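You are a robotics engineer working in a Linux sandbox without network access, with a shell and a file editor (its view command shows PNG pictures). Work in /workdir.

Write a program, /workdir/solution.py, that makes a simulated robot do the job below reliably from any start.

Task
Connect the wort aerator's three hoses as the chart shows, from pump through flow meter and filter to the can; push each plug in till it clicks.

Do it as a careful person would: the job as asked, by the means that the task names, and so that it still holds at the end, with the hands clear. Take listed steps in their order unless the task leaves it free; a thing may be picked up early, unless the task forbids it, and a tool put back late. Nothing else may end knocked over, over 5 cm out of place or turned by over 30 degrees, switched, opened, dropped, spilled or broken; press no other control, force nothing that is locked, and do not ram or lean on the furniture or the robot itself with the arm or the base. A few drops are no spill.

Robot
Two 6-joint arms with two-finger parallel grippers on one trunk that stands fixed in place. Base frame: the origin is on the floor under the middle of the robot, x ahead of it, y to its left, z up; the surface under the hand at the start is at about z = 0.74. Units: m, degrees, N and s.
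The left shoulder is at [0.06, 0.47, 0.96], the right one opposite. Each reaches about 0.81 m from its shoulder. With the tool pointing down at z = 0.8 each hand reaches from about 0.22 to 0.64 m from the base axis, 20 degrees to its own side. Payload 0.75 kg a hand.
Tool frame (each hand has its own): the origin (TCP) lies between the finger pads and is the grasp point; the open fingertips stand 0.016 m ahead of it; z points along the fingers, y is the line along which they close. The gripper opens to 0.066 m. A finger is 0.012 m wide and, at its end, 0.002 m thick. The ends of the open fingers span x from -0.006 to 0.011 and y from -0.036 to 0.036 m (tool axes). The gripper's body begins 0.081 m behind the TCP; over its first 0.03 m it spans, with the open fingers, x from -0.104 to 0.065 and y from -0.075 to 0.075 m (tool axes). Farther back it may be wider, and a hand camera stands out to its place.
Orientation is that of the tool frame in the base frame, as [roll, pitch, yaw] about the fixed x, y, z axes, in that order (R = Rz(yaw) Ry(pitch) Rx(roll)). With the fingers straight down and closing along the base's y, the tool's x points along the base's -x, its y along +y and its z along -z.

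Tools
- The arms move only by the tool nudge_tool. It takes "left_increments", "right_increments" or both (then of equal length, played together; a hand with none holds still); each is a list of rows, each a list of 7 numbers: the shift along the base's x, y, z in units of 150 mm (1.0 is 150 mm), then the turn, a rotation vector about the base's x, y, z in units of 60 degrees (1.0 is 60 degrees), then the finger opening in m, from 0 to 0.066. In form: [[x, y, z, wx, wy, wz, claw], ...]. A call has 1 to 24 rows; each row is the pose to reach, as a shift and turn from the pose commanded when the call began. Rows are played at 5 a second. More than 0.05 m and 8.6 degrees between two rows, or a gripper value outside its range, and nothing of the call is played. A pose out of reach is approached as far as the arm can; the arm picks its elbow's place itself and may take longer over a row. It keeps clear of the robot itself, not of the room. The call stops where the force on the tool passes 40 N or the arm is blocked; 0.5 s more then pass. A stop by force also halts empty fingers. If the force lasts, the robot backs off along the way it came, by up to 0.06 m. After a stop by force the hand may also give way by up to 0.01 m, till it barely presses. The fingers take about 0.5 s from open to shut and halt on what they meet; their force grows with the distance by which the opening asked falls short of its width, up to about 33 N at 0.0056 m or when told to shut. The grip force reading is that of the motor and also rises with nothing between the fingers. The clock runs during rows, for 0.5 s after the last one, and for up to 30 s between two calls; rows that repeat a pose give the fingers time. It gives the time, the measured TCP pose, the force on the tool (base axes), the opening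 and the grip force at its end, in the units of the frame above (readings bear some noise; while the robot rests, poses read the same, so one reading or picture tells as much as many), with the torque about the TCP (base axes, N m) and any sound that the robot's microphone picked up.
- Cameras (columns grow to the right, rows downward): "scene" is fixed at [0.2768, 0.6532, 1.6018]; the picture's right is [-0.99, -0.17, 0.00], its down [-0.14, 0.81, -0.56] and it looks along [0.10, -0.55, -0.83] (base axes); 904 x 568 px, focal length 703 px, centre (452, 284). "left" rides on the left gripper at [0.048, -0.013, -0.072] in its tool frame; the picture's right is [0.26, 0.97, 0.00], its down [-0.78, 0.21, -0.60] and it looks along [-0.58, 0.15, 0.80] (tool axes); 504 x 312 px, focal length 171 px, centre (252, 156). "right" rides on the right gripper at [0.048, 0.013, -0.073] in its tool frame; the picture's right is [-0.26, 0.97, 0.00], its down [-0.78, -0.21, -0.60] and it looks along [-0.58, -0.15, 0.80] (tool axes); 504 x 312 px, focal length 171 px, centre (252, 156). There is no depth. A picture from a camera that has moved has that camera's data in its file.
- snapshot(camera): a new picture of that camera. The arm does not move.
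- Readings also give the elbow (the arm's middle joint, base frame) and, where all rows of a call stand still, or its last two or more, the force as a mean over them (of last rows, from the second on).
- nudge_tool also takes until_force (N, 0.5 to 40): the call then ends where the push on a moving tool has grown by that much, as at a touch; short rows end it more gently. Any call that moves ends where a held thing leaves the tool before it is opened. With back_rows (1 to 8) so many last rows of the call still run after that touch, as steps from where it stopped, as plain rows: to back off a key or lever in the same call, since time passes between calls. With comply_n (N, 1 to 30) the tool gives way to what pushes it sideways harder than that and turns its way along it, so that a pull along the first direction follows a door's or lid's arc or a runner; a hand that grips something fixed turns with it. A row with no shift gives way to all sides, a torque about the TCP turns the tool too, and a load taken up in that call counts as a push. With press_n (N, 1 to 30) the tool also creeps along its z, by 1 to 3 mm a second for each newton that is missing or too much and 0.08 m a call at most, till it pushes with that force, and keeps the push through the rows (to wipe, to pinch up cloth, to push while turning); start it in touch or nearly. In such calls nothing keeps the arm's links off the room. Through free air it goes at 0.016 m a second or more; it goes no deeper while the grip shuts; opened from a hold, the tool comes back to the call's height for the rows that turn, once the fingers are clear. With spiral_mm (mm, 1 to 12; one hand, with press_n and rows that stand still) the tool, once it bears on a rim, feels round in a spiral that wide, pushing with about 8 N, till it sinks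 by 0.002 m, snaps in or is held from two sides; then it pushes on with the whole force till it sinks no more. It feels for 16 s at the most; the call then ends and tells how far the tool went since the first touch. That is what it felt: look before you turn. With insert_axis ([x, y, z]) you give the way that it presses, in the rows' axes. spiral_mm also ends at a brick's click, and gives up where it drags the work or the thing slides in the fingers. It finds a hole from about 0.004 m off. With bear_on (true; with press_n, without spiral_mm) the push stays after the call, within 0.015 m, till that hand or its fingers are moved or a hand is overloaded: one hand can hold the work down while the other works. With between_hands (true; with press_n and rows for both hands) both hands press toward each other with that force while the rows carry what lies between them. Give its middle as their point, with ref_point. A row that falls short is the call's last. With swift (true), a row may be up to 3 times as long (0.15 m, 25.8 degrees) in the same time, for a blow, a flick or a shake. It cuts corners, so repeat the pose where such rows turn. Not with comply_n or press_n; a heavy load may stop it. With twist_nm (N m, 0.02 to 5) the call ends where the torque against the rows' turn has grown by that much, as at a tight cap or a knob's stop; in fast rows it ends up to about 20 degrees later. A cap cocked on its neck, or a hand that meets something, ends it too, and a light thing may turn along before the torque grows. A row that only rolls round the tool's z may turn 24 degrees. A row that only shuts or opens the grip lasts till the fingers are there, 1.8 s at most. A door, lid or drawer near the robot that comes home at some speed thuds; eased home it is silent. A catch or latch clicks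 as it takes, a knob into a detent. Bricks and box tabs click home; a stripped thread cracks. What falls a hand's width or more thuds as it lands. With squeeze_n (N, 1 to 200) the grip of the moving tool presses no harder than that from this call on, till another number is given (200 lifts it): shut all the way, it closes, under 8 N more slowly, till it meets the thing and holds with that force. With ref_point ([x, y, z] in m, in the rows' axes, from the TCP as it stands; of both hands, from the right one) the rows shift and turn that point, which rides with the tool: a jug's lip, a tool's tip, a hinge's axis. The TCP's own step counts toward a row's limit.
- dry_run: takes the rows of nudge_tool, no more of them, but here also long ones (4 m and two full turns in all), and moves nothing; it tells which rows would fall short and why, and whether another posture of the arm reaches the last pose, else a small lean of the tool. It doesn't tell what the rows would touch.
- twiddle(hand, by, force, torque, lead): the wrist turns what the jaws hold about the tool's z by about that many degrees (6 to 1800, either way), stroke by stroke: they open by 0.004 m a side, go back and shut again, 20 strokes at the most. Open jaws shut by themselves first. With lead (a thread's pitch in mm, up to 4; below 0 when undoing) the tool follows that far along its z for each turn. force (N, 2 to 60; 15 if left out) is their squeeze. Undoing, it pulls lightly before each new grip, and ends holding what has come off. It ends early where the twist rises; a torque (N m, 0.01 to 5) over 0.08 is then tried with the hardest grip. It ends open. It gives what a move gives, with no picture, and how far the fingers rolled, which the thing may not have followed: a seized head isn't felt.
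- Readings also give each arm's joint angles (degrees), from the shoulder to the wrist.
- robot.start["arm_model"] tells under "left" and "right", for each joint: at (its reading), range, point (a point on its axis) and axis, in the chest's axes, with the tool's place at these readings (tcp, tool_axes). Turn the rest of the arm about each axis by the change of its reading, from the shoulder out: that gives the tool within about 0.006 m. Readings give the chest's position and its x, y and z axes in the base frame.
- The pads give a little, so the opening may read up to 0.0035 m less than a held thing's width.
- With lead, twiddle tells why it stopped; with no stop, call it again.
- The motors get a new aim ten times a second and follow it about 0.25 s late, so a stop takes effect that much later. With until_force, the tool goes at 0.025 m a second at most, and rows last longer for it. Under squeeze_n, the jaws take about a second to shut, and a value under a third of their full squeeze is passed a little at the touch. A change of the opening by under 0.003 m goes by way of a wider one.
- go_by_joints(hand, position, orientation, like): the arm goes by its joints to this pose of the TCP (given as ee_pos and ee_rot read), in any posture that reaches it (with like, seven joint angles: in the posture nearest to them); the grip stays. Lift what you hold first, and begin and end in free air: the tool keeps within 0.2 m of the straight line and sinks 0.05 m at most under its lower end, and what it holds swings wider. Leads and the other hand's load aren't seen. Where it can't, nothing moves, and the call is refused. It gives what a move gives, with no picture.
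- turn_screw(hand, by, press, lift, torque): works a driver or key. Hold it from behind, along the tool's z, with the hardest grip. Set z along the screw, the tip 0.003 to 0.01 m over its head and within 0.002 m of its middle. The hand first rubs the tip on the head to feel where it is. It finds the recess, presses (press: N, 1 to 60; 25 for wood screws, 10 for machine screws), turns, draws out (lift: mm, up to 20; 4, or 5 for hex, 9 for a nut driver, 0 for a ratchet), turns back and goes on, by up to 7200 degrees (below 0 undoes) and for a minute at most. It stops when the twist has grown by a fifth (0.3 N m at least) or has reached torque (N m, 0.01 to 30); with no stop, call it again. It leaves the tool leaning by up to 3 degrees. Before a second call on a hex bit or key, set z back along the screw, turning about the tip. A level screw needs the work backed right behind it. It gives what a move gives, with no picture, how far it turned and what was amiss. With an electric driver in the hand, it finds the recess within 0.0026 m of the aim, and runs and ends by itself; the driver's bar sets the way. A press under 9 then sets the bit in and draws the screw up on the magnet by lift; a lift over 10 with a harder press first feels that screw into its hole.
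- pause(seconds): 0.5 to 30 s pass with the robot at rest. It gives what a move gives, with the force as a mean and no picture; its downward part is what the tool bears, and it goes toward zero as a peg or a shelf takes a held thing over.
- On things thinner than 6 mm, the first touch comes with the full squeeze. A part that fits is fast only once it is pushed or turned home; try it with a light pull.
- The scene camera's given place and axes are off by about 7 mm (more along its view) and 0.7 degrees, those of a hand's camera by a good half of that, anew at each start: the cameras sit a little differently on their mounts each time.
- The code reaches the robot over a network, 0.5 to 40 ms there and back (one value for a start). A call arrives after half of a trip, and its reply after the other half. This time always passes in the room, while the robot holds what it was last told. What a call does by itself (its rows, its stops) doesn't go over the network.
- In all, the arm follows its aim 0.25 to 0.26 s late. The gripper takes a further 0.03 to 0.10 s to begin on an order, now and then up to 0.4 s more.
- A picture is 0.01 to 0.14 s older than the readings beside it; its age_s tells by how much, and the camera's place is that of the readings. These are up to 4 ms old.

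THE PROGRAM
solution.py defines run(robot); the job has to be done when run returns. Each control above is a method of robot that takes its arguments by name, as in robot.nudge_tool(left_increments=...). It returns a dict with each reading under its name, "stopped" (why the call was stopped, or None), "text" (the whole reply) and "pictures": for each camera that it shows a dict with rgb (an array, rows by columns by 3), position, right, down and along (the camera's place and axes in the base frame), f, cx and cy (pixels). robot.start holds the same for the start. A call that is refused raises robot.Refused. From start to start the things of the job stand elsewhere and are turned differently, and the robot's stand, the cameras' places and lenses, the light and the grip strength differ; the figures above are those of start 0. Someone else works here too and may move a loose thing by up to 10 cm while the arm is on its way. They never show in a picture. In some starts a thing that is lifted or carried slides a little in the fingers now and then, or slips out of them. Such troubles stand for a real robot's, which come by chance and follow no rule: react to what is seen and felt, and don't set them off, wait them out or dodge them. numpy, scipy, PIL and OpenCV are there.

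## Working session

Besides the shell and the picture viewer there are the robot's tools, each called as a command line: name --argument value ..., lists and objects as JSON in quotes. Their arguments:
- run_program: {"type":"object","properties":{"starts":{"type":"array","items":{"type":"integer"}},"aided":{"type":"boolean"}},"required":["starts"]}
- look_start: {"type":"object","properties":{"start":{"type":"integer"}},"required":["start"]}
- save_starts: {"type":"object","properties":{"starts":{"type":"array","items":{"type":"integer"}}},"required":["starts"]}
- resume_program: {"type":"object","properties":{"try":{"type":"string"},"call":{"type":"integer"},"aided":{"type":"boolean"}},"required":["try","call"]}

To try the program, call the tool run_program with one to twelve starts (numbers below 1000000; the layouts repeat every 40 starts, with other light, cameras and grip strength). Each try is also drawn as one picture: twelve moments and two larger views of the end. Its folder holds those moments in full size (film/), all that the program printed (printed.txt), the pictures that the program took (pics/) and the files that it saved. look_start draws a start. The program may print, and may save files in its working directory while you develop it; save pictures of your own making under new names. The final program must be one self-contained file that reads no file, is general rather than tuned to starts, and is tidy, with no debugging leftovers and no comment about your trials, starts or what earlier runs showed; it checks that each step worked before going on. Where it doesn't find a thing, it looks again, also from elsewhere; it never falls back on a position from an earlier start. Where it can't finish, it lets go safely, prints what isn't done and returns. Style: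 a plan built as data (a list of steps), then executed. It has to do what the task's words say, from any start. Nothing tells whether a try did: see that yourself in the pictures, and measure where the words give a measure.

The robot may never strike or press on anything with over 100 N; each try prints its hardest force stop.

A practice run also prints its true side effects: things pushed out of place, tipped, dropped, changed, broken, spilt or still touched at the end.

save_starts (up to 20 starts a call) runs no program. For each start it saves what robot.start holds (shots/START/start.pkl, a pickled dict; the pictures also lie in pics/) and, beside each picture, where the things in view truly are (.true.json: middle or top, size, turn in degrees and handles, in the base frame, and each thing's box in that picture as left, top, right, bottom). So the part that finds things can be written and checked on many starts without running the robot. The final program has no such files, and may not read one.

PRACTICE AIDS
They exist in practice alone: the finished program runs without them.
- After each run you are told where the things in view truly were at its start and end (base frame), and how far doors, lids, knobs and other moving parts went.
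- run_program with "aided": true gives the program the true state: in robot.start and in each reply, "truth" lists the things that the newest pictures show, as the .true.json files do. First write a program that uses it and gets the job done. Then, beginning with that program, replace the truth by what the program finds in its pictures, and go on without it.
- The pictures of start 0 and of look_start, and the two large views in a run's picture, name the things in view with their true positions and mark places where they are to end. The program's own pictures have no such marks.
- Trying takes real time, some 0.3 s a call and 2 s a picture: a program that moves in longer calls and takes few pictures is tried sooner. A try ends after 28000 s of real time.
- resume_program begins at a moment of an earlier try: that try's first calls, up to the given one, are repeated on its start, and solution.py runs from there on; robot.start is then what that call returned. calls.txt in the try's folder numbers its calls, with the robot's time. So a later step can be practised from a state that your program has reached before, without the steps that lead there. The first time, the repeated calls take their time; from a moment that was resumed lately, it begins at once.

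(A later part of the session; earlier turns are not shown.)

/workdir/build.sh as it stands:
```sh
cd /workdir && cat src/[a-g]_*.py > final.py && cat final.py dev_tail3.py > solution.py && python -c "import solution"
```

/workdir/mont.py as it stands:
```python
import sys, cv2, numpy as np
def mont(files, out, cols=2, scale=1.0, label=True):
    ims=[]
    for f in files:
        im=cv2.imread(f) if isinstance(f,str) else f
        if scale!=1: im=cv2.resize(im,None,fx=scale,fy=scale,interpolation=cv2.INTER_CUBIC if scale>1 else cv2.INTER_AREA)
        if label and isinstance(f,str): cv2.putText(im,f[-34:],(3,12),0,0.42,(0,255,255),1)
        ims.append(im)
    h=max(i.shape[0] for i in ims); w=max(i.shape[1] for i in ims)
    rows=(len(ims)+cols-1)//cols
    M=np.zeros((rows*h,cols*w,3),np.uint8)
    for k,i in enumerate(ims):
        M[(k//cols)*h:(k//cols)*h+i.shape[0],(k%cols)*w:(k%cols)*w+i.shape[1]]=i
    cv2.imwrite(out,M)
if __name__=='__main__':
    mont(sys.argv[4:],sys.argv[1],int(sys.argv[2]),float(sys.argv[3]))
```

View /workdir/runs/033_start27/film.png

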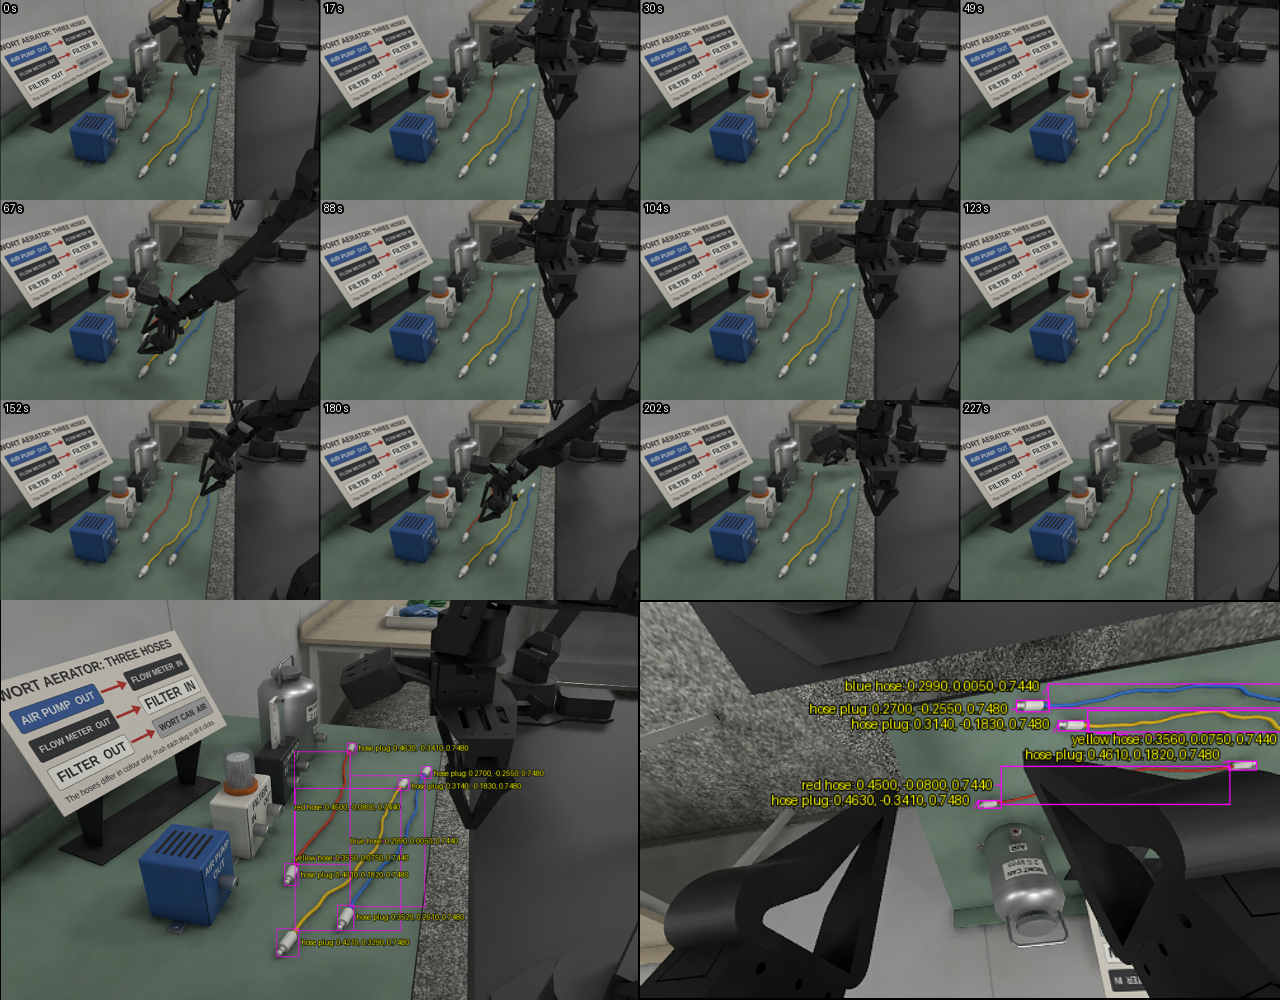

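View /workdir/runs/033_start33/film.png

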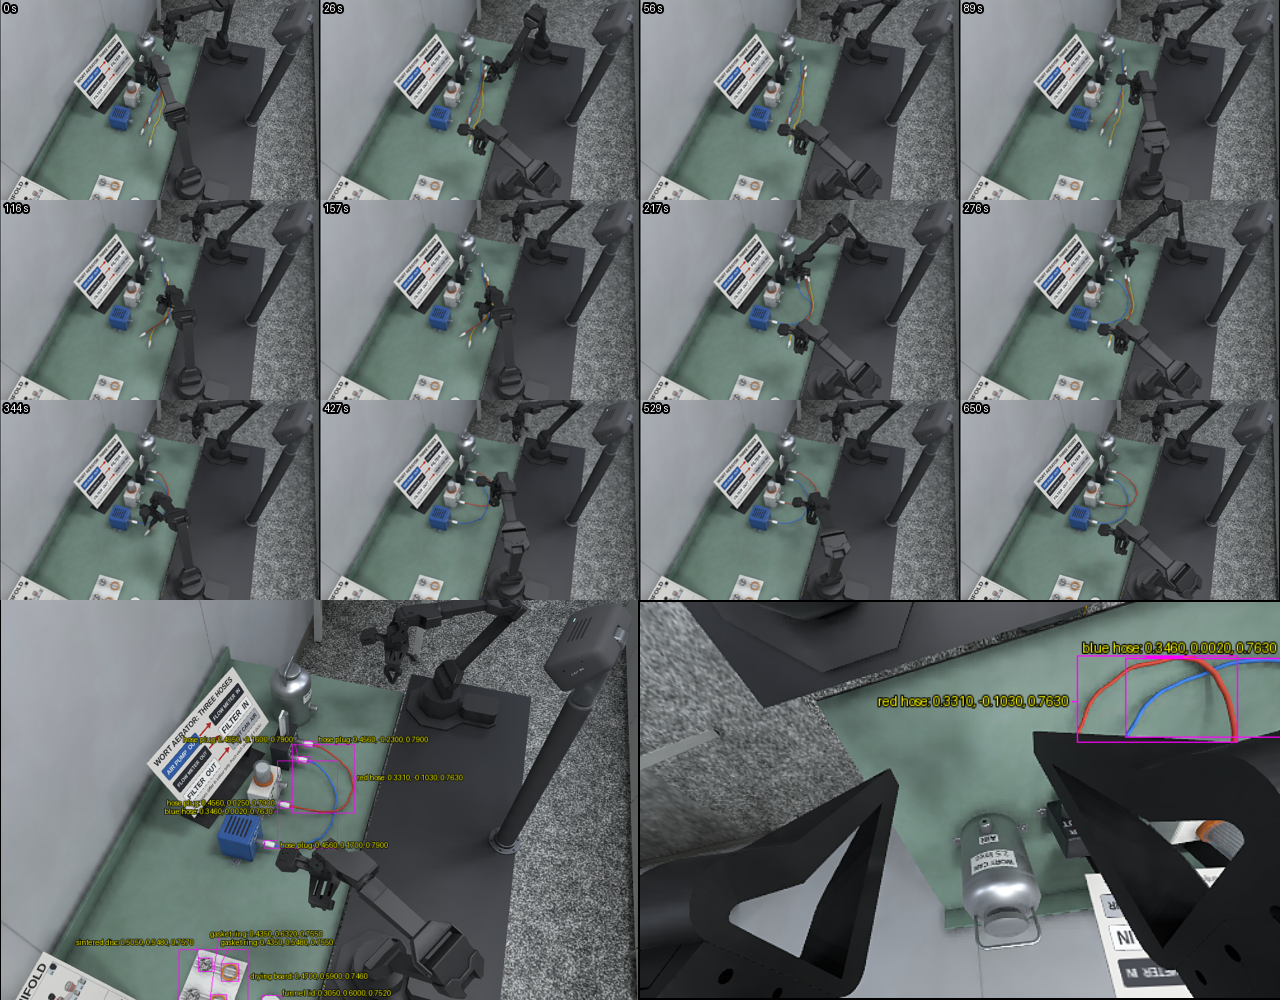

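```bash
cd /workdir && cp -r src src_v4 && ls runs/033_start27 runs/033_start27/pics | head -80; cat dev_tail3.py; echo ------; cat t23.py; echo -----; cat t20.py; echo ----; cat sub.py
```

```text
runs/033_start27:
calls.txt
film
film.png
pics
printed.txt
solution.py

runs/033_start27/pics:
000_left.json
000_left.png
000_right.json
000_right.png
000_scene.json
000_scene.png
004_left.json
004_left.png
008_right.json
008_right.png
010_right.json
010_right.png
013_right.json
013_right.png
015_right.json
015_right.png
018_right.json
018_right.png
020_right.json
020_right.png
024_left.json
024_left.png
027_left.json
027_left.png
029_left.json
029_left.png
032_left.json
032_left.png
034_left.json
034_left.png
038_right.json
038_right.png
041_right.json
041_right.png
043_right.json
043_right.png
046_right.json
046_right.png
050_left.json
050_left.png
052_left.json
052_left.png
054_left.json
054_left.png
057_left.json
057_left.png
059_left.json
059_left.png
063_right.json
063_right.png
066_right.json
066_right.png
068_right.json
068_right.png
071_right.json
071_right.png
073_right.json
073_right.png
075_right.json
075_right.png
079_left.json
079_left.png
082_left.json
082_left.png
084_left.json
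084_left.png
087_left.json
087_left.png
089_left.json
089_left.png
093_right.json

import pickle, time, traceback
np.set_printoptions(precision=1, suppress=True, linewidth=200)
_run=run
import builtins
_f=open('dev.txt','w')
def print(*a,**k):
    builtins.print(*a,**k,file=_f,flush=True)
    t=' '.join(map(str,a))
    if (': ' in t and 'shift' not in t) or t.startswith(('END','   !','Trace')): builtins.print(t[:900] if 'Trace' in t or 'File' in t else t[:130])
def run(robot):
    LOG=[]; CALLS=[]; ST=dict(job=None,t=0,tag='',socket='')
    def tplugs(tr):
        out=[]
        for t in tr or []:
            if t['name']=='hose plug':
                c=np.array(t['centre'])
                hs=[(np.linalg.norm(np.array(k)-c),np.array(k),x['name'].split()[0]) for x in tr if 'corners' in x and x['name'].endswith('hose') for k in x['corners']]
                if not hs: continue
                d,e,col=min(hs,key=lambda t:abs(t[0]-0.0255)); out.append(dict(p=c,u=unit(c-e),colour=col,tilt=t.get('tilt')))
        return out
    def look(self):
        r=self.robot.snapshot(camera=self.name); LOG.append(dict(arm=self.name,pic=r['pictures'][self.name],read=self.read,truth=r.get('truth'),opening=self.opening,tag=ST['tag'],socket=ST['socket'],held=self.held and (self.held.colour,self.held.centre.copy(),self.held.axis.copy()),width=self.width,seated=dict(ST['job'].rig.seated)))
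        return View(r['pictures'][self.name],self)
    Arm.look=look
    _take=Arm.note
    def take(self,reply):
        ST['t']=reply.get('time',0); _take(self,reply); CALLS.append(dict(t=ST['t'],arm=self.name,F=reply.get(self.name+'_contact_force'),w=self.width,o=getattr(self,'opening',0),pose=self.pose,sent=getattr(self,'sent',None),read=self.read,stopped=reply.get('stopped'),heard=reply.get('heard'),load=getattr(self,'load',None) and self.load.pose()))
        if reply.get('heard') not in (None,'snap') or (reply.get('stopped') and 'sank' not in reply['stopped']): print('   !',ST['t'],self.name,reply.get('heard'),(reply.get('stopped') or '').replace('the force on the tool passed its limit','force').split(' (the read')[0].split('; the comm')[0],'o%.0f'%(1000*self.opening))
    Arm.note=take
    def wrapm(name,f):
        g=getattr(Job,name)
        def h(self,*a,**k):
            ST['job']=self; return f(g,self,*a,**k)
        setattr(Job,name,h)
    def w_take(g,self,grip):
        try: g(self,grip)
        finally: print('  take t=%.0f'%ST['t'],grip.arm.name,'r%.0f'%(1000*grip.radius),1000*(grip.point-[self.rig.face_x,self.rig.ys['pump OUT'],0])[:2],'h%.0f t%.0f r%.0f o%.0f'%(grip.heading,grip.tilt,grip.roll,1000*grip.opening),'off',1000*(grip.arm.pose[0]-grip.pose()[0]),'w %.1f'%(1000*grip.arm.width))
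    wrapm('take',w_take)
    def w_plug(g,self,s):
        if ST['socket']!=s: print(s,self.hoses[s],'t=%.0f'%ST['t'])
        ST['socket']=s; return g(self,s)
    wrapm('connect',w_plug)
    wrapm('survey',lambda g,self:g(self))
    for st in PLAN: st.action=getattr(Job,st.action.__name__ if st.action.__name__!='h' else 'connect')
    def tagged(tag):
        def w(g,self,*a):
            ST['tag']=tag
            try: return g(self,*a)
            finally: ST['tag']=''
        return w
    wrapm('measure_held',tagged('gate')); wrapm('gap',tagged('gap'))
    def w_shift(g,self,s,si,seen=True): print('  shift: t=%.0f'%ST['t'],s,1000*(si.plug.centre-[self.rig.face_x,self.rig.ys['pump OUT'],0])[:2],'h%.0f'%heading_of(si.plug.axis),seen); return g(self,s,si,seen)
    wrapm('shift',w_shift)
    def w_po(g,self,s,gap): print('  push_on: t=%.0f'%ST['t'],s,'%.1f'%(1000*gap)); return g(self,s,gap)
    wrapm('push_on',w_po)
    def w_mh(g,self,arm,s):
        h=arm.held; g(self,arm,s); d=1000*(arm.held.centre-h.centre); a=np.degrees(arm.held.axis@np.cross(h.axis,Y))
        print('  held'+(': ' if np.linalg.norm(d)>5 or abs(a)>8 else ''),d,'pitch %.1f'%a)
    wrapm('measure_held',w_mh)
    def w_gap(g,self,s):
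        r=g(self,s); print('  gap %.1f'%(1000*r)); return r
    wrapm('gap',w_gap)
    def w_press(g,self,arm,s,seated):
        n=len(CALLS); r=g(self,arm,s,seated); print('  press t=%.0f'%ST['t'],r,arm.sounds,*[1000*(c['pose'][0]-seated[0]) for c in CALLS[n:]]); return r
    wrapm('press',w_press)
    def w_la(g,self,*a):
        ST['tag']='hover'
        try:
            r=g(self,*a); d=1000*distance(r.plug.centre,a[1].plug.centre)
            if d>15: print('  moved: %.0f'%d,ST['socket'])
            return r
        finally: ST['tag']=''
    wrapm('look_again',w_la)
    def w_sd(g,self,grip): print('  set down',1000*(grip.point-[self.rig.face_x,self.rig.ys['pump OUT'],0])[:2],'h%.0f'%grip.heading); return g(self,grip)
    wrapm('set_down',w_sd)
    try: _run(robot)
    except Exception: print(traceback.format_exc()[-900:])
    job=ST['job']; print('END t=%.0f'%ST['t'],len(job.rig.seated),'snaps',sum('snap' in str(c['heard']) for c in CALLS),'pics',len(LOG),'cpu %.0f'%time.process_time())
    pickle.dump(dict(log=LOG,calls=CALLS,start={k:v for k,v in robot.start.items() if k!='pictures'},errors={a.name:a.errors for a in job.arms},face_x=job.rig.face_x,ys=job.rig.ys),open('log.pkl','wb'))
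------
from ld import *
import sys
from multiprocessing import Pool
cv2.setNumThreads(1)
R=pickle.load(open('surveys.pkl','rb'))
def work(r):
    job=Job(FakeRobot(r['L']['start'])); rig=job.rig; rig.face_x=r['fx']
    looks=[(view_of(job,e),px) for e,px in zip(r['L']['log'],r['px'])]
    heels={a:find_heels([v for v,_ in looks if v.arm is a]) for a in job.arms}
    out=[]; rng=np.random.default_rng(0)
    for k in range(int(sys.argv[1])):
        rig.face_x=r['fx']; rig.ys={}
        for a in job.arms: a.errors=np.zeros(15)
        sel=looks if not k else [(v,[p for p in px if rng.random()>0.2]) for v,px in looks]
        ok=rig.measure(sel,heels)
        if ok:
            d=np.array([rig.ys[s]-rig.ys['pump OUT'] for s in SOCKETS])-[0,-.145,-.215,-.33,-.40,-.56]
            out.append('%.1f'%(1000*abs(d).max()))
        else: out.append('FAIL')
    return r['run']+'(%d) '%len(looks)+' '.join(out)
with Pool(2) as P: print(' | '.join(P.map(work,R,1)))
-----
from ld import *
import sys
L,job=load('runs/'+sys.argv[1]+'/log.pkl')
for a in job.arms: a.errors=np.zeros(15)
rig=Rig(); looks=[]; ims=[]
E=[e for e in L['log'] if not e['socket']][:-2]
mouths=[]
for e in E[:2]:
    v=view_of(job,e); looks.append((v,find_sockets(v,np.arange(*ROW_RANGE,0.05)))); mouths+=[v.meet(p,2,SOCKET_Z) for p in looks[-1][1]]
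print(np.round(mouths,3)); rig.face_x=np.median([m[0] for m in mouths]); print(rig.face_x,len(E))
for e in E[2:]:
    v=view_of(job,e); looks.append((v,find_sockets(v,rig.face_x+np.array([-0.025,0,0.025]))))
for v,px in looks:
    n=name_sockets(v,px,rig.face_x); im=bgr(v)
    for p in px: cv2.circle(im,tuple(np.int32(p)),8,(255,0,255),1)
    for k,p in n.items(): cv2.putText(im,k[0]+k.split()[1][0],tuple(np.int32(p)+[-8,-12]),0,0.5,(0,255,255))
    ims.append(im); print(v.arm.name,{k:round(float(v.meet(p,0,rig.face_x)[1]),3) for k,p in n.items()},len(px))
mont(ims[:12],'view/a.png',4,0.8)
----
def sub(p,pairs):
    s=open(p).read()
    for a,b in pairs:
        if isinstance(a,tuple): i=s.index(a[0]); a=s[i:s.index(a[1],i)]
        assert s.count(a)==1,(p,a,s.count(a))
        s=s.replace(a,b)
    open(p,'w').write(s)
```

```bash
cd /workdir && cat ld.py; ls runs/033_start33/pics/*.png | xargs -n1 basename | tr '\n' ' '; echo; grep -n -i "thud\|snap" runs/033_start33/calls.txt | head -20; sed -n 1,6p runs/033_start33/calls.txt | cut -c1-300; ls runs/033_start33/film
```

```text
import glob,pickle,re
exec(''.join(open(f).read() for f in sorted(glob.glob('/workdir/src/[a-g]_*.py'))))
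np.set_printoptions(precision=4, suppress=True, linewidth=160)
from mont import mont
class FakeRobot:
    def __init__(s,start): s.start=start
def load(path):
    L=pickle.load(open(path,'rb')); job=Job(FakeRobot(L['start']))
    for a in job.arms: a.errors=L['errors'][a.name]
    job.rig.face_x,job.rig.ys=L['face_x'],L['ys']
    return L,job
def view_of(job,e):
    a=job.left if e['arm']=='left' else job.right
    a.read=e['read']; a.opening=e['opening']; return View(e['pic'],a)
def logs():
    d={}
    for p in sorted(glob.glob('runs/01[123]_start*/log.pkl')): d[int(re.search(r'start(\d+)',p).group(1))]=p
    return dict(sorted(d.items()))
def truth_plugs(tr):
    out=[]
    for t in tr:
        if t['name']=='hose plug':
            c=np.array(t['centre'])
            hs=[(np.linalg.norm(np.array(k)-c),np.array(k),x['name'].split()[0]) for x in tr if 'corners' in x and x['name'].endswith('hose') for k in x['corners']]
            if not hs: continue
            d,e,col=min(hs,key=lambda t:abs(t[0]-0.0255))
            out.append(dict(p=c,u=unit(c-e),colour=col,d=d))
    return out
def bgr(v): return np.ascontiguousarray(np.uint8(v.rgb[...,::-1]))
000_left.png 000_right.png 000_scene.png 003_left.png 007_right.png 010_right.png 012_right.png 015_right.png 017_right.png 020_right.png 024_left.png 026_left.png 029_left.png 031_left.png 033_left.png 036_left.png 040_right.png 043_left.png 061_left.png 082_left.png 101_left.png 105_left.png 113_left.png 127_left.png 131_right.png 133_right.png 135_right.png 153_right.png 156_right.png 159_right.png 168_right.png 181_right.png 184_right.png 202_right.png 205_right.png 213_right.png 228_right.png 232_left.png 236_left.png 245_left.png 259_left.png 262_left.png 265_left.png 267_left.png 269_left.png 271_left.png 273_left.png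 277_right.png 279_right.png 282_right.png 284_right.png 286_right.png 288_right.png 291_left.png 294_right.png 298_left.png 300_left.png 302_left.png 304_left.png 306_left.png 308_left.png 311_right.png 313_right.png 316_right.png 318_right.png 320_right.png 322_right.png 325_left.png 328_right.png 331_left.png 334_left.png 336_left.png 338_left.png 340_left.png 342_left.png 345_right.png 347_right.png 349_right.png 351_right.png 354_right.png 356_right.png 359_left.png 362_right.png 365_left.png 367_left.png 369_left.png 371_left.png 374_left.png 376_left.png 379_right.png 381_right.png 383_right.png 385_right.png 387_right.png 389_right.png 392_left.png 396_right.png 399_left.png 401_left.png 403_left.png 405_left.png 407_left.png 409_left.png 412_right.png 414_right.png 416_right.png 419_right.png 421_right.png 423_right.png 426_left.png 429_right.png 432_left.png 434_left.png 436_left.png 438_left.png 440_left.png 443_left.png 446_right.png 448_right.png 450_right.png 452_right.png 454_right.png 456_right.png 459_left.png 462_right.png 
3:3 4.5 s snapshot
6:6 10.7 s snapshot
8:8 14.1 s snapshot
10:10 17.0 s snapshot
12:12 20.7 s snapshot
14:14 23.7 s snapshot
16:16 25.9 s snapshot
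19:19 32.7 s snapshot
21:21 35.5 s snapshot
23:23 39.1 s snapshot
25:25 41.9 s snapshot
27:27 44.0 s snapshot
29:29 50.3 s snapshot
32:32 55.9 s snapshot
35:35 60.9 s snapshot
49:49 89.2 s snapshot
66:66 120.2 s snapshot
82:82 150.6 s snapshot
85:85 158.6 s snapshot
92:92 171.4 s snapshot
1 2.2 s nudge_tool
2 4.5 s nudge_tool
3 4.5 s snapshot
4 8.1 s nudge_tool
5 10.7 s nudge_tool
6 10.7 s snapshot
00_0s.png
01_26s.png
02_56s.png
03_89s.png
04_116s.png
05_157s.png
06_217s.png
07_276s.png
08_344s.png
09_427s.png
10_529s.png
11_650s.png
```

```bash
cd /workdir && cat mont.py; python - <<'E'
import cv2,numpy as np
from mont import mont
names="036_left 040_right 043_left 061_left 082_left 101_left 105_left 113_left 127_left 131_right 133_right 135_right 153_right 156_right 159_right 168_right 181_right 184_right 202_right 205_right 213_right 228_right 232_left 236_left 245_left 259_left 262_left".split()
def L(n):
    im=cv2.imread(f'runs/033_start33/pics/{n}.png'); cv2.putText(im,n,(5,20),0,0.7,(0,255,255),2); return im
mont([L(n) for n in names[:12]],'view/a.png',3,1)
mont([L(n) for n in names[12:24]],'view/b.png',3,1)
E
```

```text
import sys, cv2, numpy as np
def mont(files, out, cols=2, scale=1.0, label=True):
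    ims=[]
    for f in files:
        im=cv2.imread(f) if isinstance(f,str) else f
        if scale!=1: im=cv2.resize(im,None,fx=scale,fy=scale,interpolation=cv2.INTER_CUBIC if scale>1 else cv2.INTER_AREA)
        if label and isinstance(f,str): cv2.putText(im,f[-34:],(3,12),0,0.42,(0,255,255),1)
        ims.append(im)
    h=max(i.shape[0] for i in ims); w=max(i.shape[1] for i in ims)
    rows=(len(ims)+cols-1)//cols
    M=np.zeros((rows*h,cols*w,3),np.uint8)
    for k,i in enumerate(ims):
        M[(k//cols)*h:(k//cols)*h+i.shape[0],(k%cols)*w:(k%cols)*w+i.shape[1]]=i
    cv2.imwrite(out,M)
if __name__=='__main__':
    mont(sys.argv[4:],sys.argv[1],int(sys.argv[2]),float(sys.argv[3]))
```

View /workdir/view/a.png

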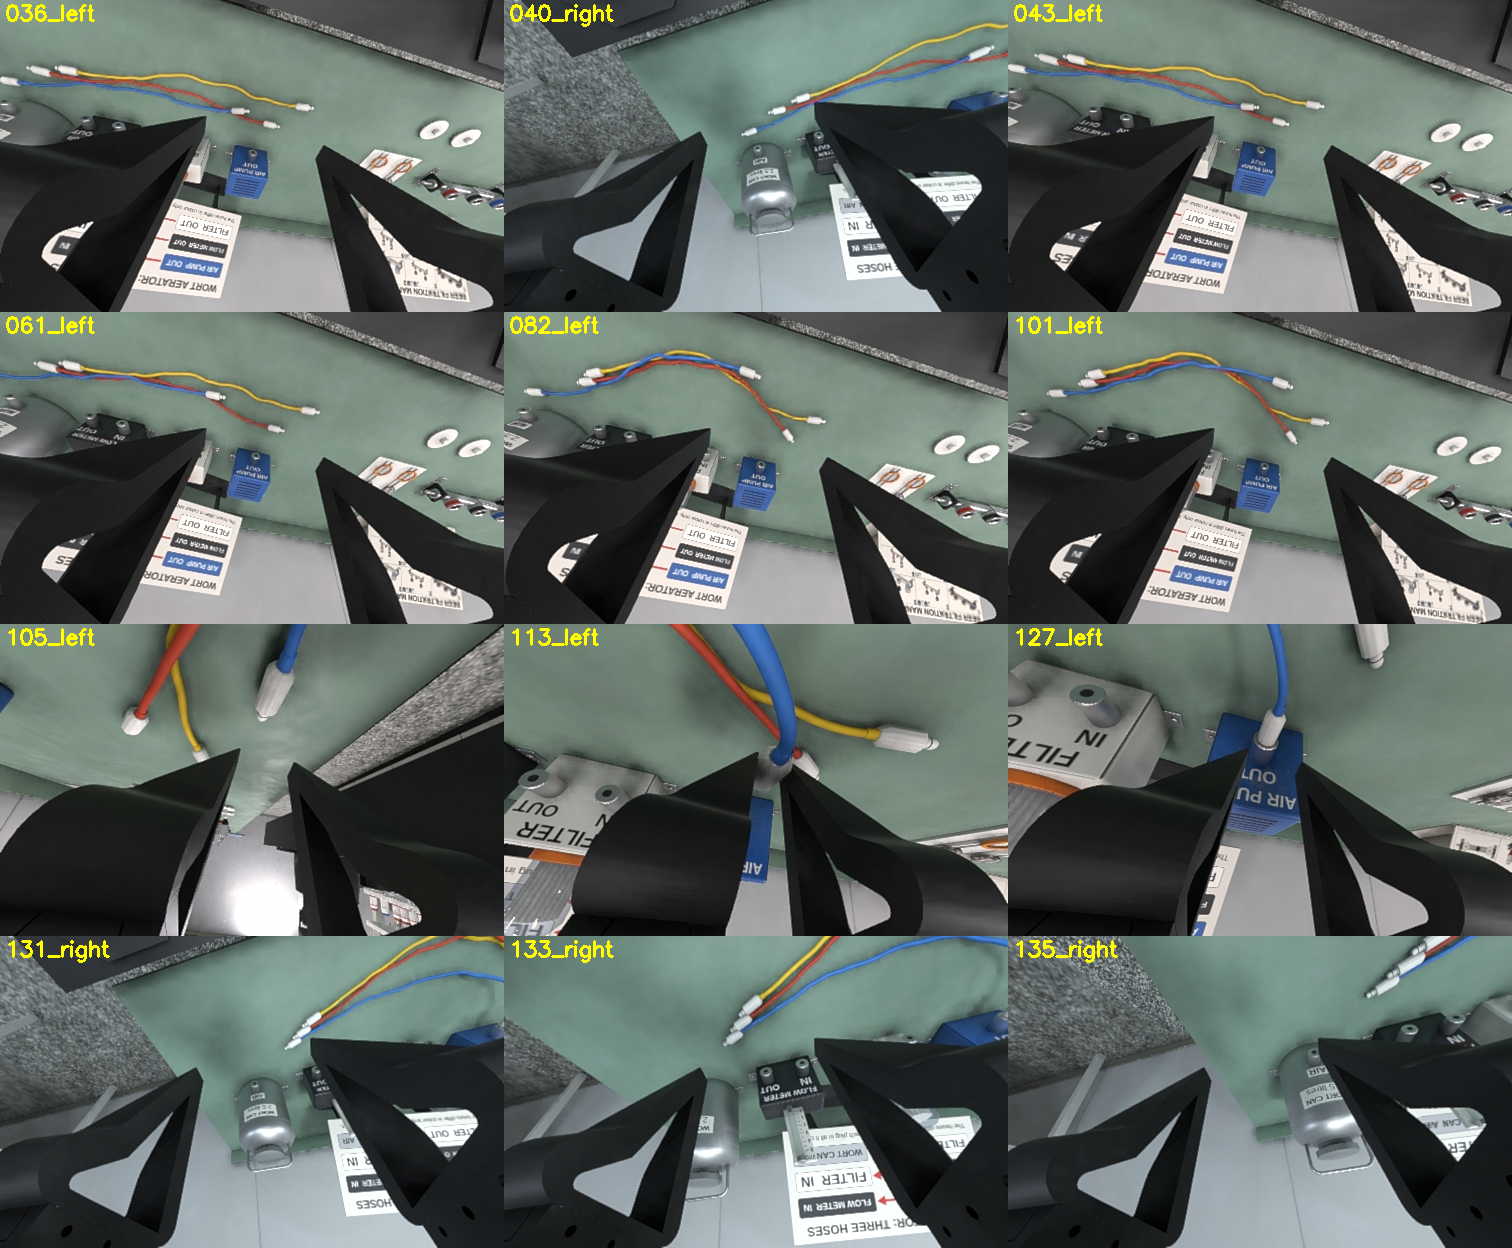

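View /workdir/view/b.png

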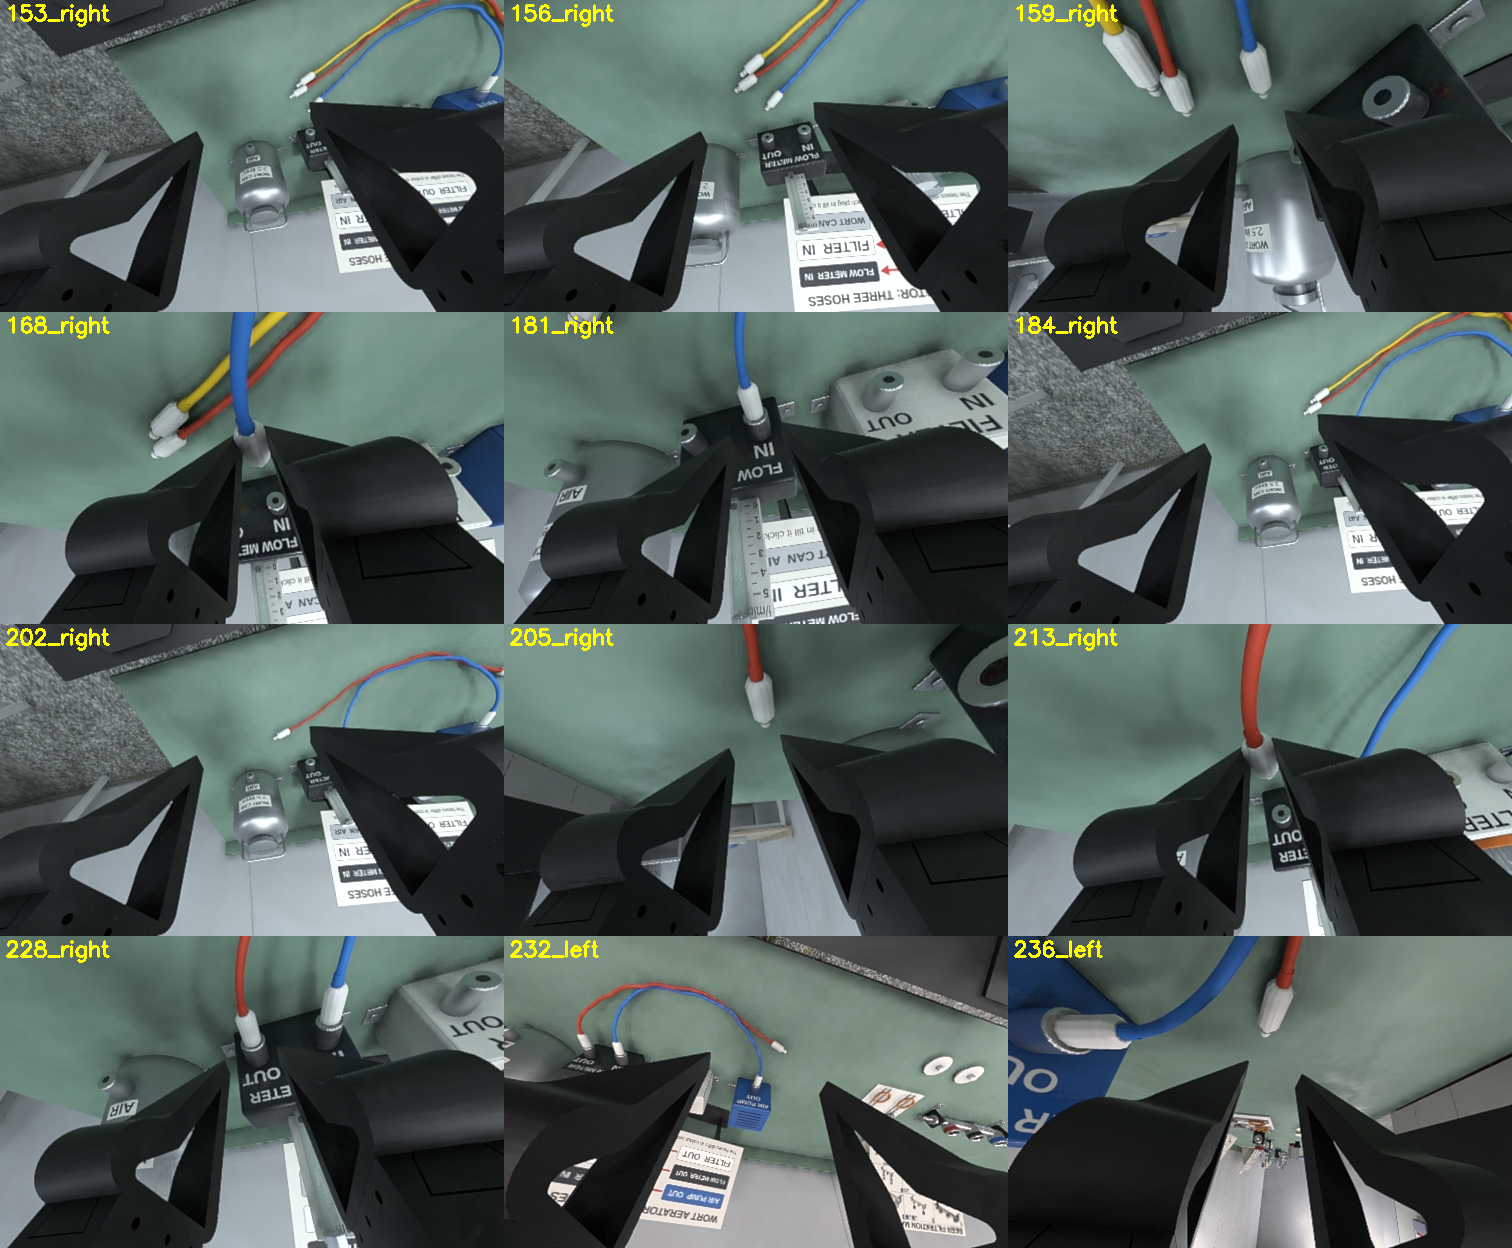

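```bash
cd /workdir && sh build.sh && echo ok
```

```text
ok
```

run_program --starts '[27,33]' --aided true

```text
start 27: the program ran to its end; ended at 225 s after 134 calls; force stops 0; side effects: none; picture: runs/034_start27/film.png
truly, at the start (base frame, m): yellow hose middle [0.356, 0.075, 0.744]; hose plug middle [0.421, 0.329, 0.748], turned 167.0 degrees; hose plug middle [0.314, -0.183, 0.748], turned -11.0 degrees; red hose middle [0.45, -0.08, 0.744]; hose plug middle [0.461, 0.182, 0.748], turned 180.0 degrees; hose plug middle [0.463, -0.341, 0.748], turned 1.0 degrees; blue hose middle [0.299, 0.005, 0.744]; hose plug middle [0.352, 0.261, 0.748], turned 170.0 degrees; hose plug middle [0.27, -0.255, 0.748], turned -9.0 degrees
truly, at the end (base frame, m): yellow hose middle [0.356, 0.075, 0.744]; hose plug middle [0.421, 0.329, 0.748], turned 167.0 degrees; hose plug middle [0.314, -0.183, 0.748], turned -11.0 degrees; red hose middle [0.45, -0.08, 0.744]; hose plug middle [0.461, 0.182, 0.748], turned 180.0 degrees; hose plug middle [0.463, -0.341, 0.748], turned 1.0 degrees; blue hose middle [0.299, 0.005, 0.744]; hose plug middle [0.352, 0.261, 0.748], turned 170.0 degrees; hose plug middle [0.27, -0.255, 0.748], turned -9.0 degrees
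find the sockets: the six sockets could not all be made out
find the sockets: the six sockets could not all be made out
find the sockets: the six sockets could not all be made out
Not done: find the sockets; choose a hose for each link; plug into pump OUT; plug into meter IN; plug into meter OUT; plug into fi
END t=225 0 snaps 0 pics 60 cpu 37

start 33: the program ran to its end; ended at 511 s after 321 calls; force stops 0; side effects: none; picture: runs/034_start33/film.png
truly, at the start (base frame, m): yellow hose middle [0.346, -0.002, 0.744]; hose plug middle [0.33, 0.26, 0.748], turned -175.0 degrees; hose plug middle [0.379, -0.261, 0.748], turned -177.0 degrees; red hose middle [0.384, -0.06, 0.744]; hose plug middle [0.398, 0.201, 0.748], turned 179.0 degrees; hose plug middle [0.396, -0.321, 0.748], turned 0.0 degrees; blue hose middle [0.404, -0.145, 0.744]; hose plug middle [0.378, 0.116, 0.748], turned -34.0 degrees; hose plug middle [0.44, -0.404, 0.748], turned 6.0 degrees; hose chart middle [0.68, -0.031, 0.898], turned -102.0 degrees
truly, at the end (base frame, m): yellow hose middle [0.347, -0.217, 0.767]; hose plug middle [0.456, -0.045, 0.79], turned -86.0 degrees; hose plug middle [0.455, -0.39, 0.79], turned 114.0 degrees; red hose middle [0.332, -0.099, 0.761]; hose plug middle [0.456, 0.025, 0.789], turned -80.0 degrees; hose plug middle [0.456, -0.23, 0.79], turned 123.0 degrees; blue hose middle [0.346, 0.003, 0.763]; hose plug middle [0.456, 0.17, 0.79], turned -88.0 degrees; hose plug middle [0.456, -0.16, 0.79], turned -90.0 degrees; funnel lid middle [0.305, 0.6, 0.752], turned -90.0 degrees; gasket ring middle [0.435, 0.548, 0.755], turned -90.0 degrees; sintered disc middle [0.505, 0.548, 0.757], turned -90.0 degrees; gasket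 ring middle [0.435, 0.632, 0.755], turned -90.0 degrees; drying board middle [0.47, 0.59, 0.746], turned -90.0 degrees
END t=511 6 snaps 6 pics 52 cpu 42
```

```bash
cd /workdir && cut -c1-170 runs/034_start33/dev.txt; python t20.py 034_start27
```

```text
pump OUT blue t=55
  shift: t=60 pump OUT [-84.8 -55.6] h100 True
  take t=76 left r3 [ -68.3 -153. ] h274 t10 r0 o24 off [-1.  -0.4  4.4] w 4.4
  set down [ -89.5 -230.1] h274
  shift: t=98 pump OUT [-102.4 -130.3] h94 True
  take t=112 left r3 [ -96.9 -169.7] h91 t10 r-12 o24 off [ 1.2 -0.1  1.7] w 4.6
  set down [-177.7  -59. ] h72
  shift: t=127 pump OUT [-174.3  -16.5] h74 True
  take t=142 left r3 [-187.4  -74.9] h79 t10 r0 o24 off [ 0.6 -1.5 -0.1] w 5.0
  set down [-201.6  -18.7] h81
  take t=170 left r8 [-200.1   42.4] h86 t32 r0 o23 off [ 2.  -0.8  2.2] w 14.3
  held [0.5 0.2 1.3] pitch -6.6
  press t=190 True ['snap'] [-8.7  0.3  0.1] [-4.1  0.4 -0. ] [-1.2  0.3 -0.3] [ 2.8  0.6 -0.4] [ 2.8  0.4 -0.4]
  gap -1.4
meter IN blue t=195
  take t=211 right r8 [ -64.9 -413.8] h-65 t32 r0 o30 off [1.5 0.5 0.9] w 14.8
  held [-1.7 -0.   0.8] pitch 1.0
  press t=228 True ['snap'] [-9.9 -0.6 -0.5] [-5.7 -0.9 -0.3] [-3.5 -0.5 -0.4] [ 0.4 -0.8 -0.4] [ 0.5 -0.9 -0.5]
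  gap 0.6
meter OUT red t=233
  shift: t=238 meter OUT [-134.  -304.1] h-68 True
  take t=252 right r8 [-135.3 -300.9] h-68 t-15 r0 o23 off [ 0.1 -0.8  2.9] w 14.6
  set down [-190.9 -316.1] h-75
  take t=277 right r8 [-188.8 -319.1] h-75 t32 r0 o30 off [0.2 1.5 0. ] w 14.1
  held [-0.9 -0.1  1.2] pitch 0.0
  press t=292 False [] [-13.7   3.1  -2.2] [-13.8   4.4  -1.7] [-13.7   4.9  -1.3]
  held [-0.9 -0.   0.8] pitch 0.6
  press t=308 True ['snap'] [-12.   -0.1   0.1] [-7.8 -0.7  0.2] [-4.5 -0.7  0.2] [-0.  -0.8  0.2] [ 0.2 -1.   0.1]
  gap 1.3
filter IN red t=313
  take t=332 left r8 [-91.7  25.1] h67 t32 r0 o23 off [ 0.  -1.3  1.5] w 14.7
  held [-0.3  0.   1.1] pitch -0.4
  press t=351 True ['snap'] [-10.2   0.4  -0.5] [-6.7  0.4 -0.3] [-4.1  0.5 -1. ] [-0.   0.3 -0.9] [-0.   0.2 -1.1]
  gap 1.0
filter OUT yellow t=356
  take t=374 left r8 [-142.3  101.4] h70 t32 r0 o30 off [1.3 0.7 1.3] w 14.5
  held [-0.9  0.   2. ] pitch 1.5
  press t=395 True ['snap'] [-10.2  -0.2  -0. ] [-7.2 -0.2 -0.2] [-4.6  0.  -0.4] [-1.3  0.  -0.6] [ 0.5 -0.3 -0.8] [ 0.3 -0.1 -0.9]
  gap 0.3
can AIR yellow t=400
  shift: t=407 can AIR [-162.6 -372.8] h-39 True
  take t=416 right r8 [-158.8 -376. ] h-39 t-15 r0 o23 off [ 0.9  0.3 -0.1] w 14.4
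  set down [-146.8 -484.1] h-50
  take t=442 right r8 [-152.9 -478.3] h-49 t32 r0 o30 off [1.3 2.5 0.7] w 14.6
  held [-0.4 -0.4  0.9] pitch 0.2
  press t=456 False [] [-14.1   1.7  -1.4] [-13.9   1.6  -2.1] [-13.6   1.5  -2.5]
  held [0.4 0.  1.8] pitch 5.5
  press t=471 True ['snap'] [-11.2  -0.6  -0.4] [-8.  -0.7 -0.1] [-6.  -0.8 -0.3] [-2.2 -0.9 -0.3] [-2.1 -1.  -0.2]
  gap 3.6
pump OUT blue t=476
  gap -0.1
meter IN blue t=483
  gap 0.3
meter OUT red t=490
  gap 1.6
filter IN red t=492
  gap 0.6
filter OUT yellow t=499
  gap -0.4
can AIR yellow t=501
  gap 3.6
All six plugs are home.
END t=511 6 snaps 6 pics 52 cpu 42
[[ 0.572  0.246  0.79 ]
 [ 0.526  0.092  0.79 ]
 [ 0.507  0.024  0.79 ]
 [ 0.476 -0.078  0.79 ]
 [ 0.539 -0.087  0.79 ]
 [ 0.554  0.029  0.79 ]
 [ 0.53  -0.157  0.79 ]
 [ 0.563  0.102  0.79 ]
 [ 0.51  -0.314  0.79 ]
 [ 0.725 -0.343  0.79 ]
 [ 0.583  0.256  0.79 ]
 [ 0.571 -0.335  0.79 ]]
0.5463985428641319 58
left {'pump OUT': 0.242} 4
right {'pump OUT': 0.212, 'meter IN': -0.085, 'meter OUT': -0.156, 'filter IN': 0.088, 'filter OUT': 0.025} 8
right {'meter IN': -0.084, 'meter OUT': -0.149} 4
right {} 2
right {} 2
right {'meter IN': -0.081, 'meter OUT': -0.155} 4
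right {'filter IN': 0.104, 'filter OUT': 0.039, 'meter IN': -0.076, 'meter OUT': -0.152} 4
left {'pump OUT': 0.248} 3
left {} 2
left {} 3
left {} 3
left {} 3
right {} 2
right {'meter IN': -0.082, 'meter OUT': -0.145} 3
right {'meter IN': -0.075, 'meter OUT': -0.146} 4
right {'pump OUT': 0.237, 'meter IN': -0.078, 'meter OUT': -0.156} 4
left {'pump OUT': 0.23} 1
left {'pump OUT': 0.243} 2
left {} 2
left {} 1
left {'pump OUT': 0.243} 3
right {'pump OUT': 0.213, 'filter IN': 0.089, 'filter OUT': 0.025, 'meter IN': -0.085, 'meter OUT': -0.155} 6
right {'meter IN': -0.083, 'meter OUT': -0.148} 4
right {} 2
right {} 2
right {'meter IN': -0.079, 'meter OUT': -0.155} 4
right {'meter IN': -0.075, 'meter OUT': -0.153, 'filter IN': 0.105, 'filter OUT': 0.041} 4
left {'pump OUT': 0.25} 2
left {} 2
left {} 2
left {} 5
left {} 2
right {} 2
right {'meter IN': -0.081, 'meter OUT': -0.145} 3
right {'meter IN': -0.074, 'meter OUT': -0.145} 4
right {'pump OUT': 0.239, 'meter IN': -0.078, 'meter OUT': -0.157, 'filter IN': 0.11, 'filter OUT': 0.042} 5
left {'pump OUT': 0.23} 1
left {'pump OUT': 0.245} 2
left {} 2
left {} 2
left {'pump OUT': 0.242} 3
right {'pump OUT': 0.213, 'filter IN': 0.089, 'filter OUT': 0.025, 'meter IN': -0.085, 'meter OUT': -0.156} 7
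right {'meter IN': -0.084, 'meter OUT': -0.149} 4
right {} 2
right {} 2
right {'meter IN': -0.081, 'meter OUT': -0.155} 4
right {'meter IN': -0.076, 'meter OUT': -0.152, 'filter IN': 0.103, 'filter OUT': 0.039} 5
left {'pump OUT': 0.248} 3
left {} 2
left {} 3
left {} 3
left {} 4
right {} 2
right {'meter IN': -0.082, 'meter OUT': -0.146} 3
right {'meter IN': -0.075, 'meter OUT': -0.145} 4
right {'pump OUT': 0.238, 'meter IN': -0.079, 'meter OUT': -0.157} 4
left {'pump OUT': 0.229} 1
left {'pump OUT': 0.244} 2
```

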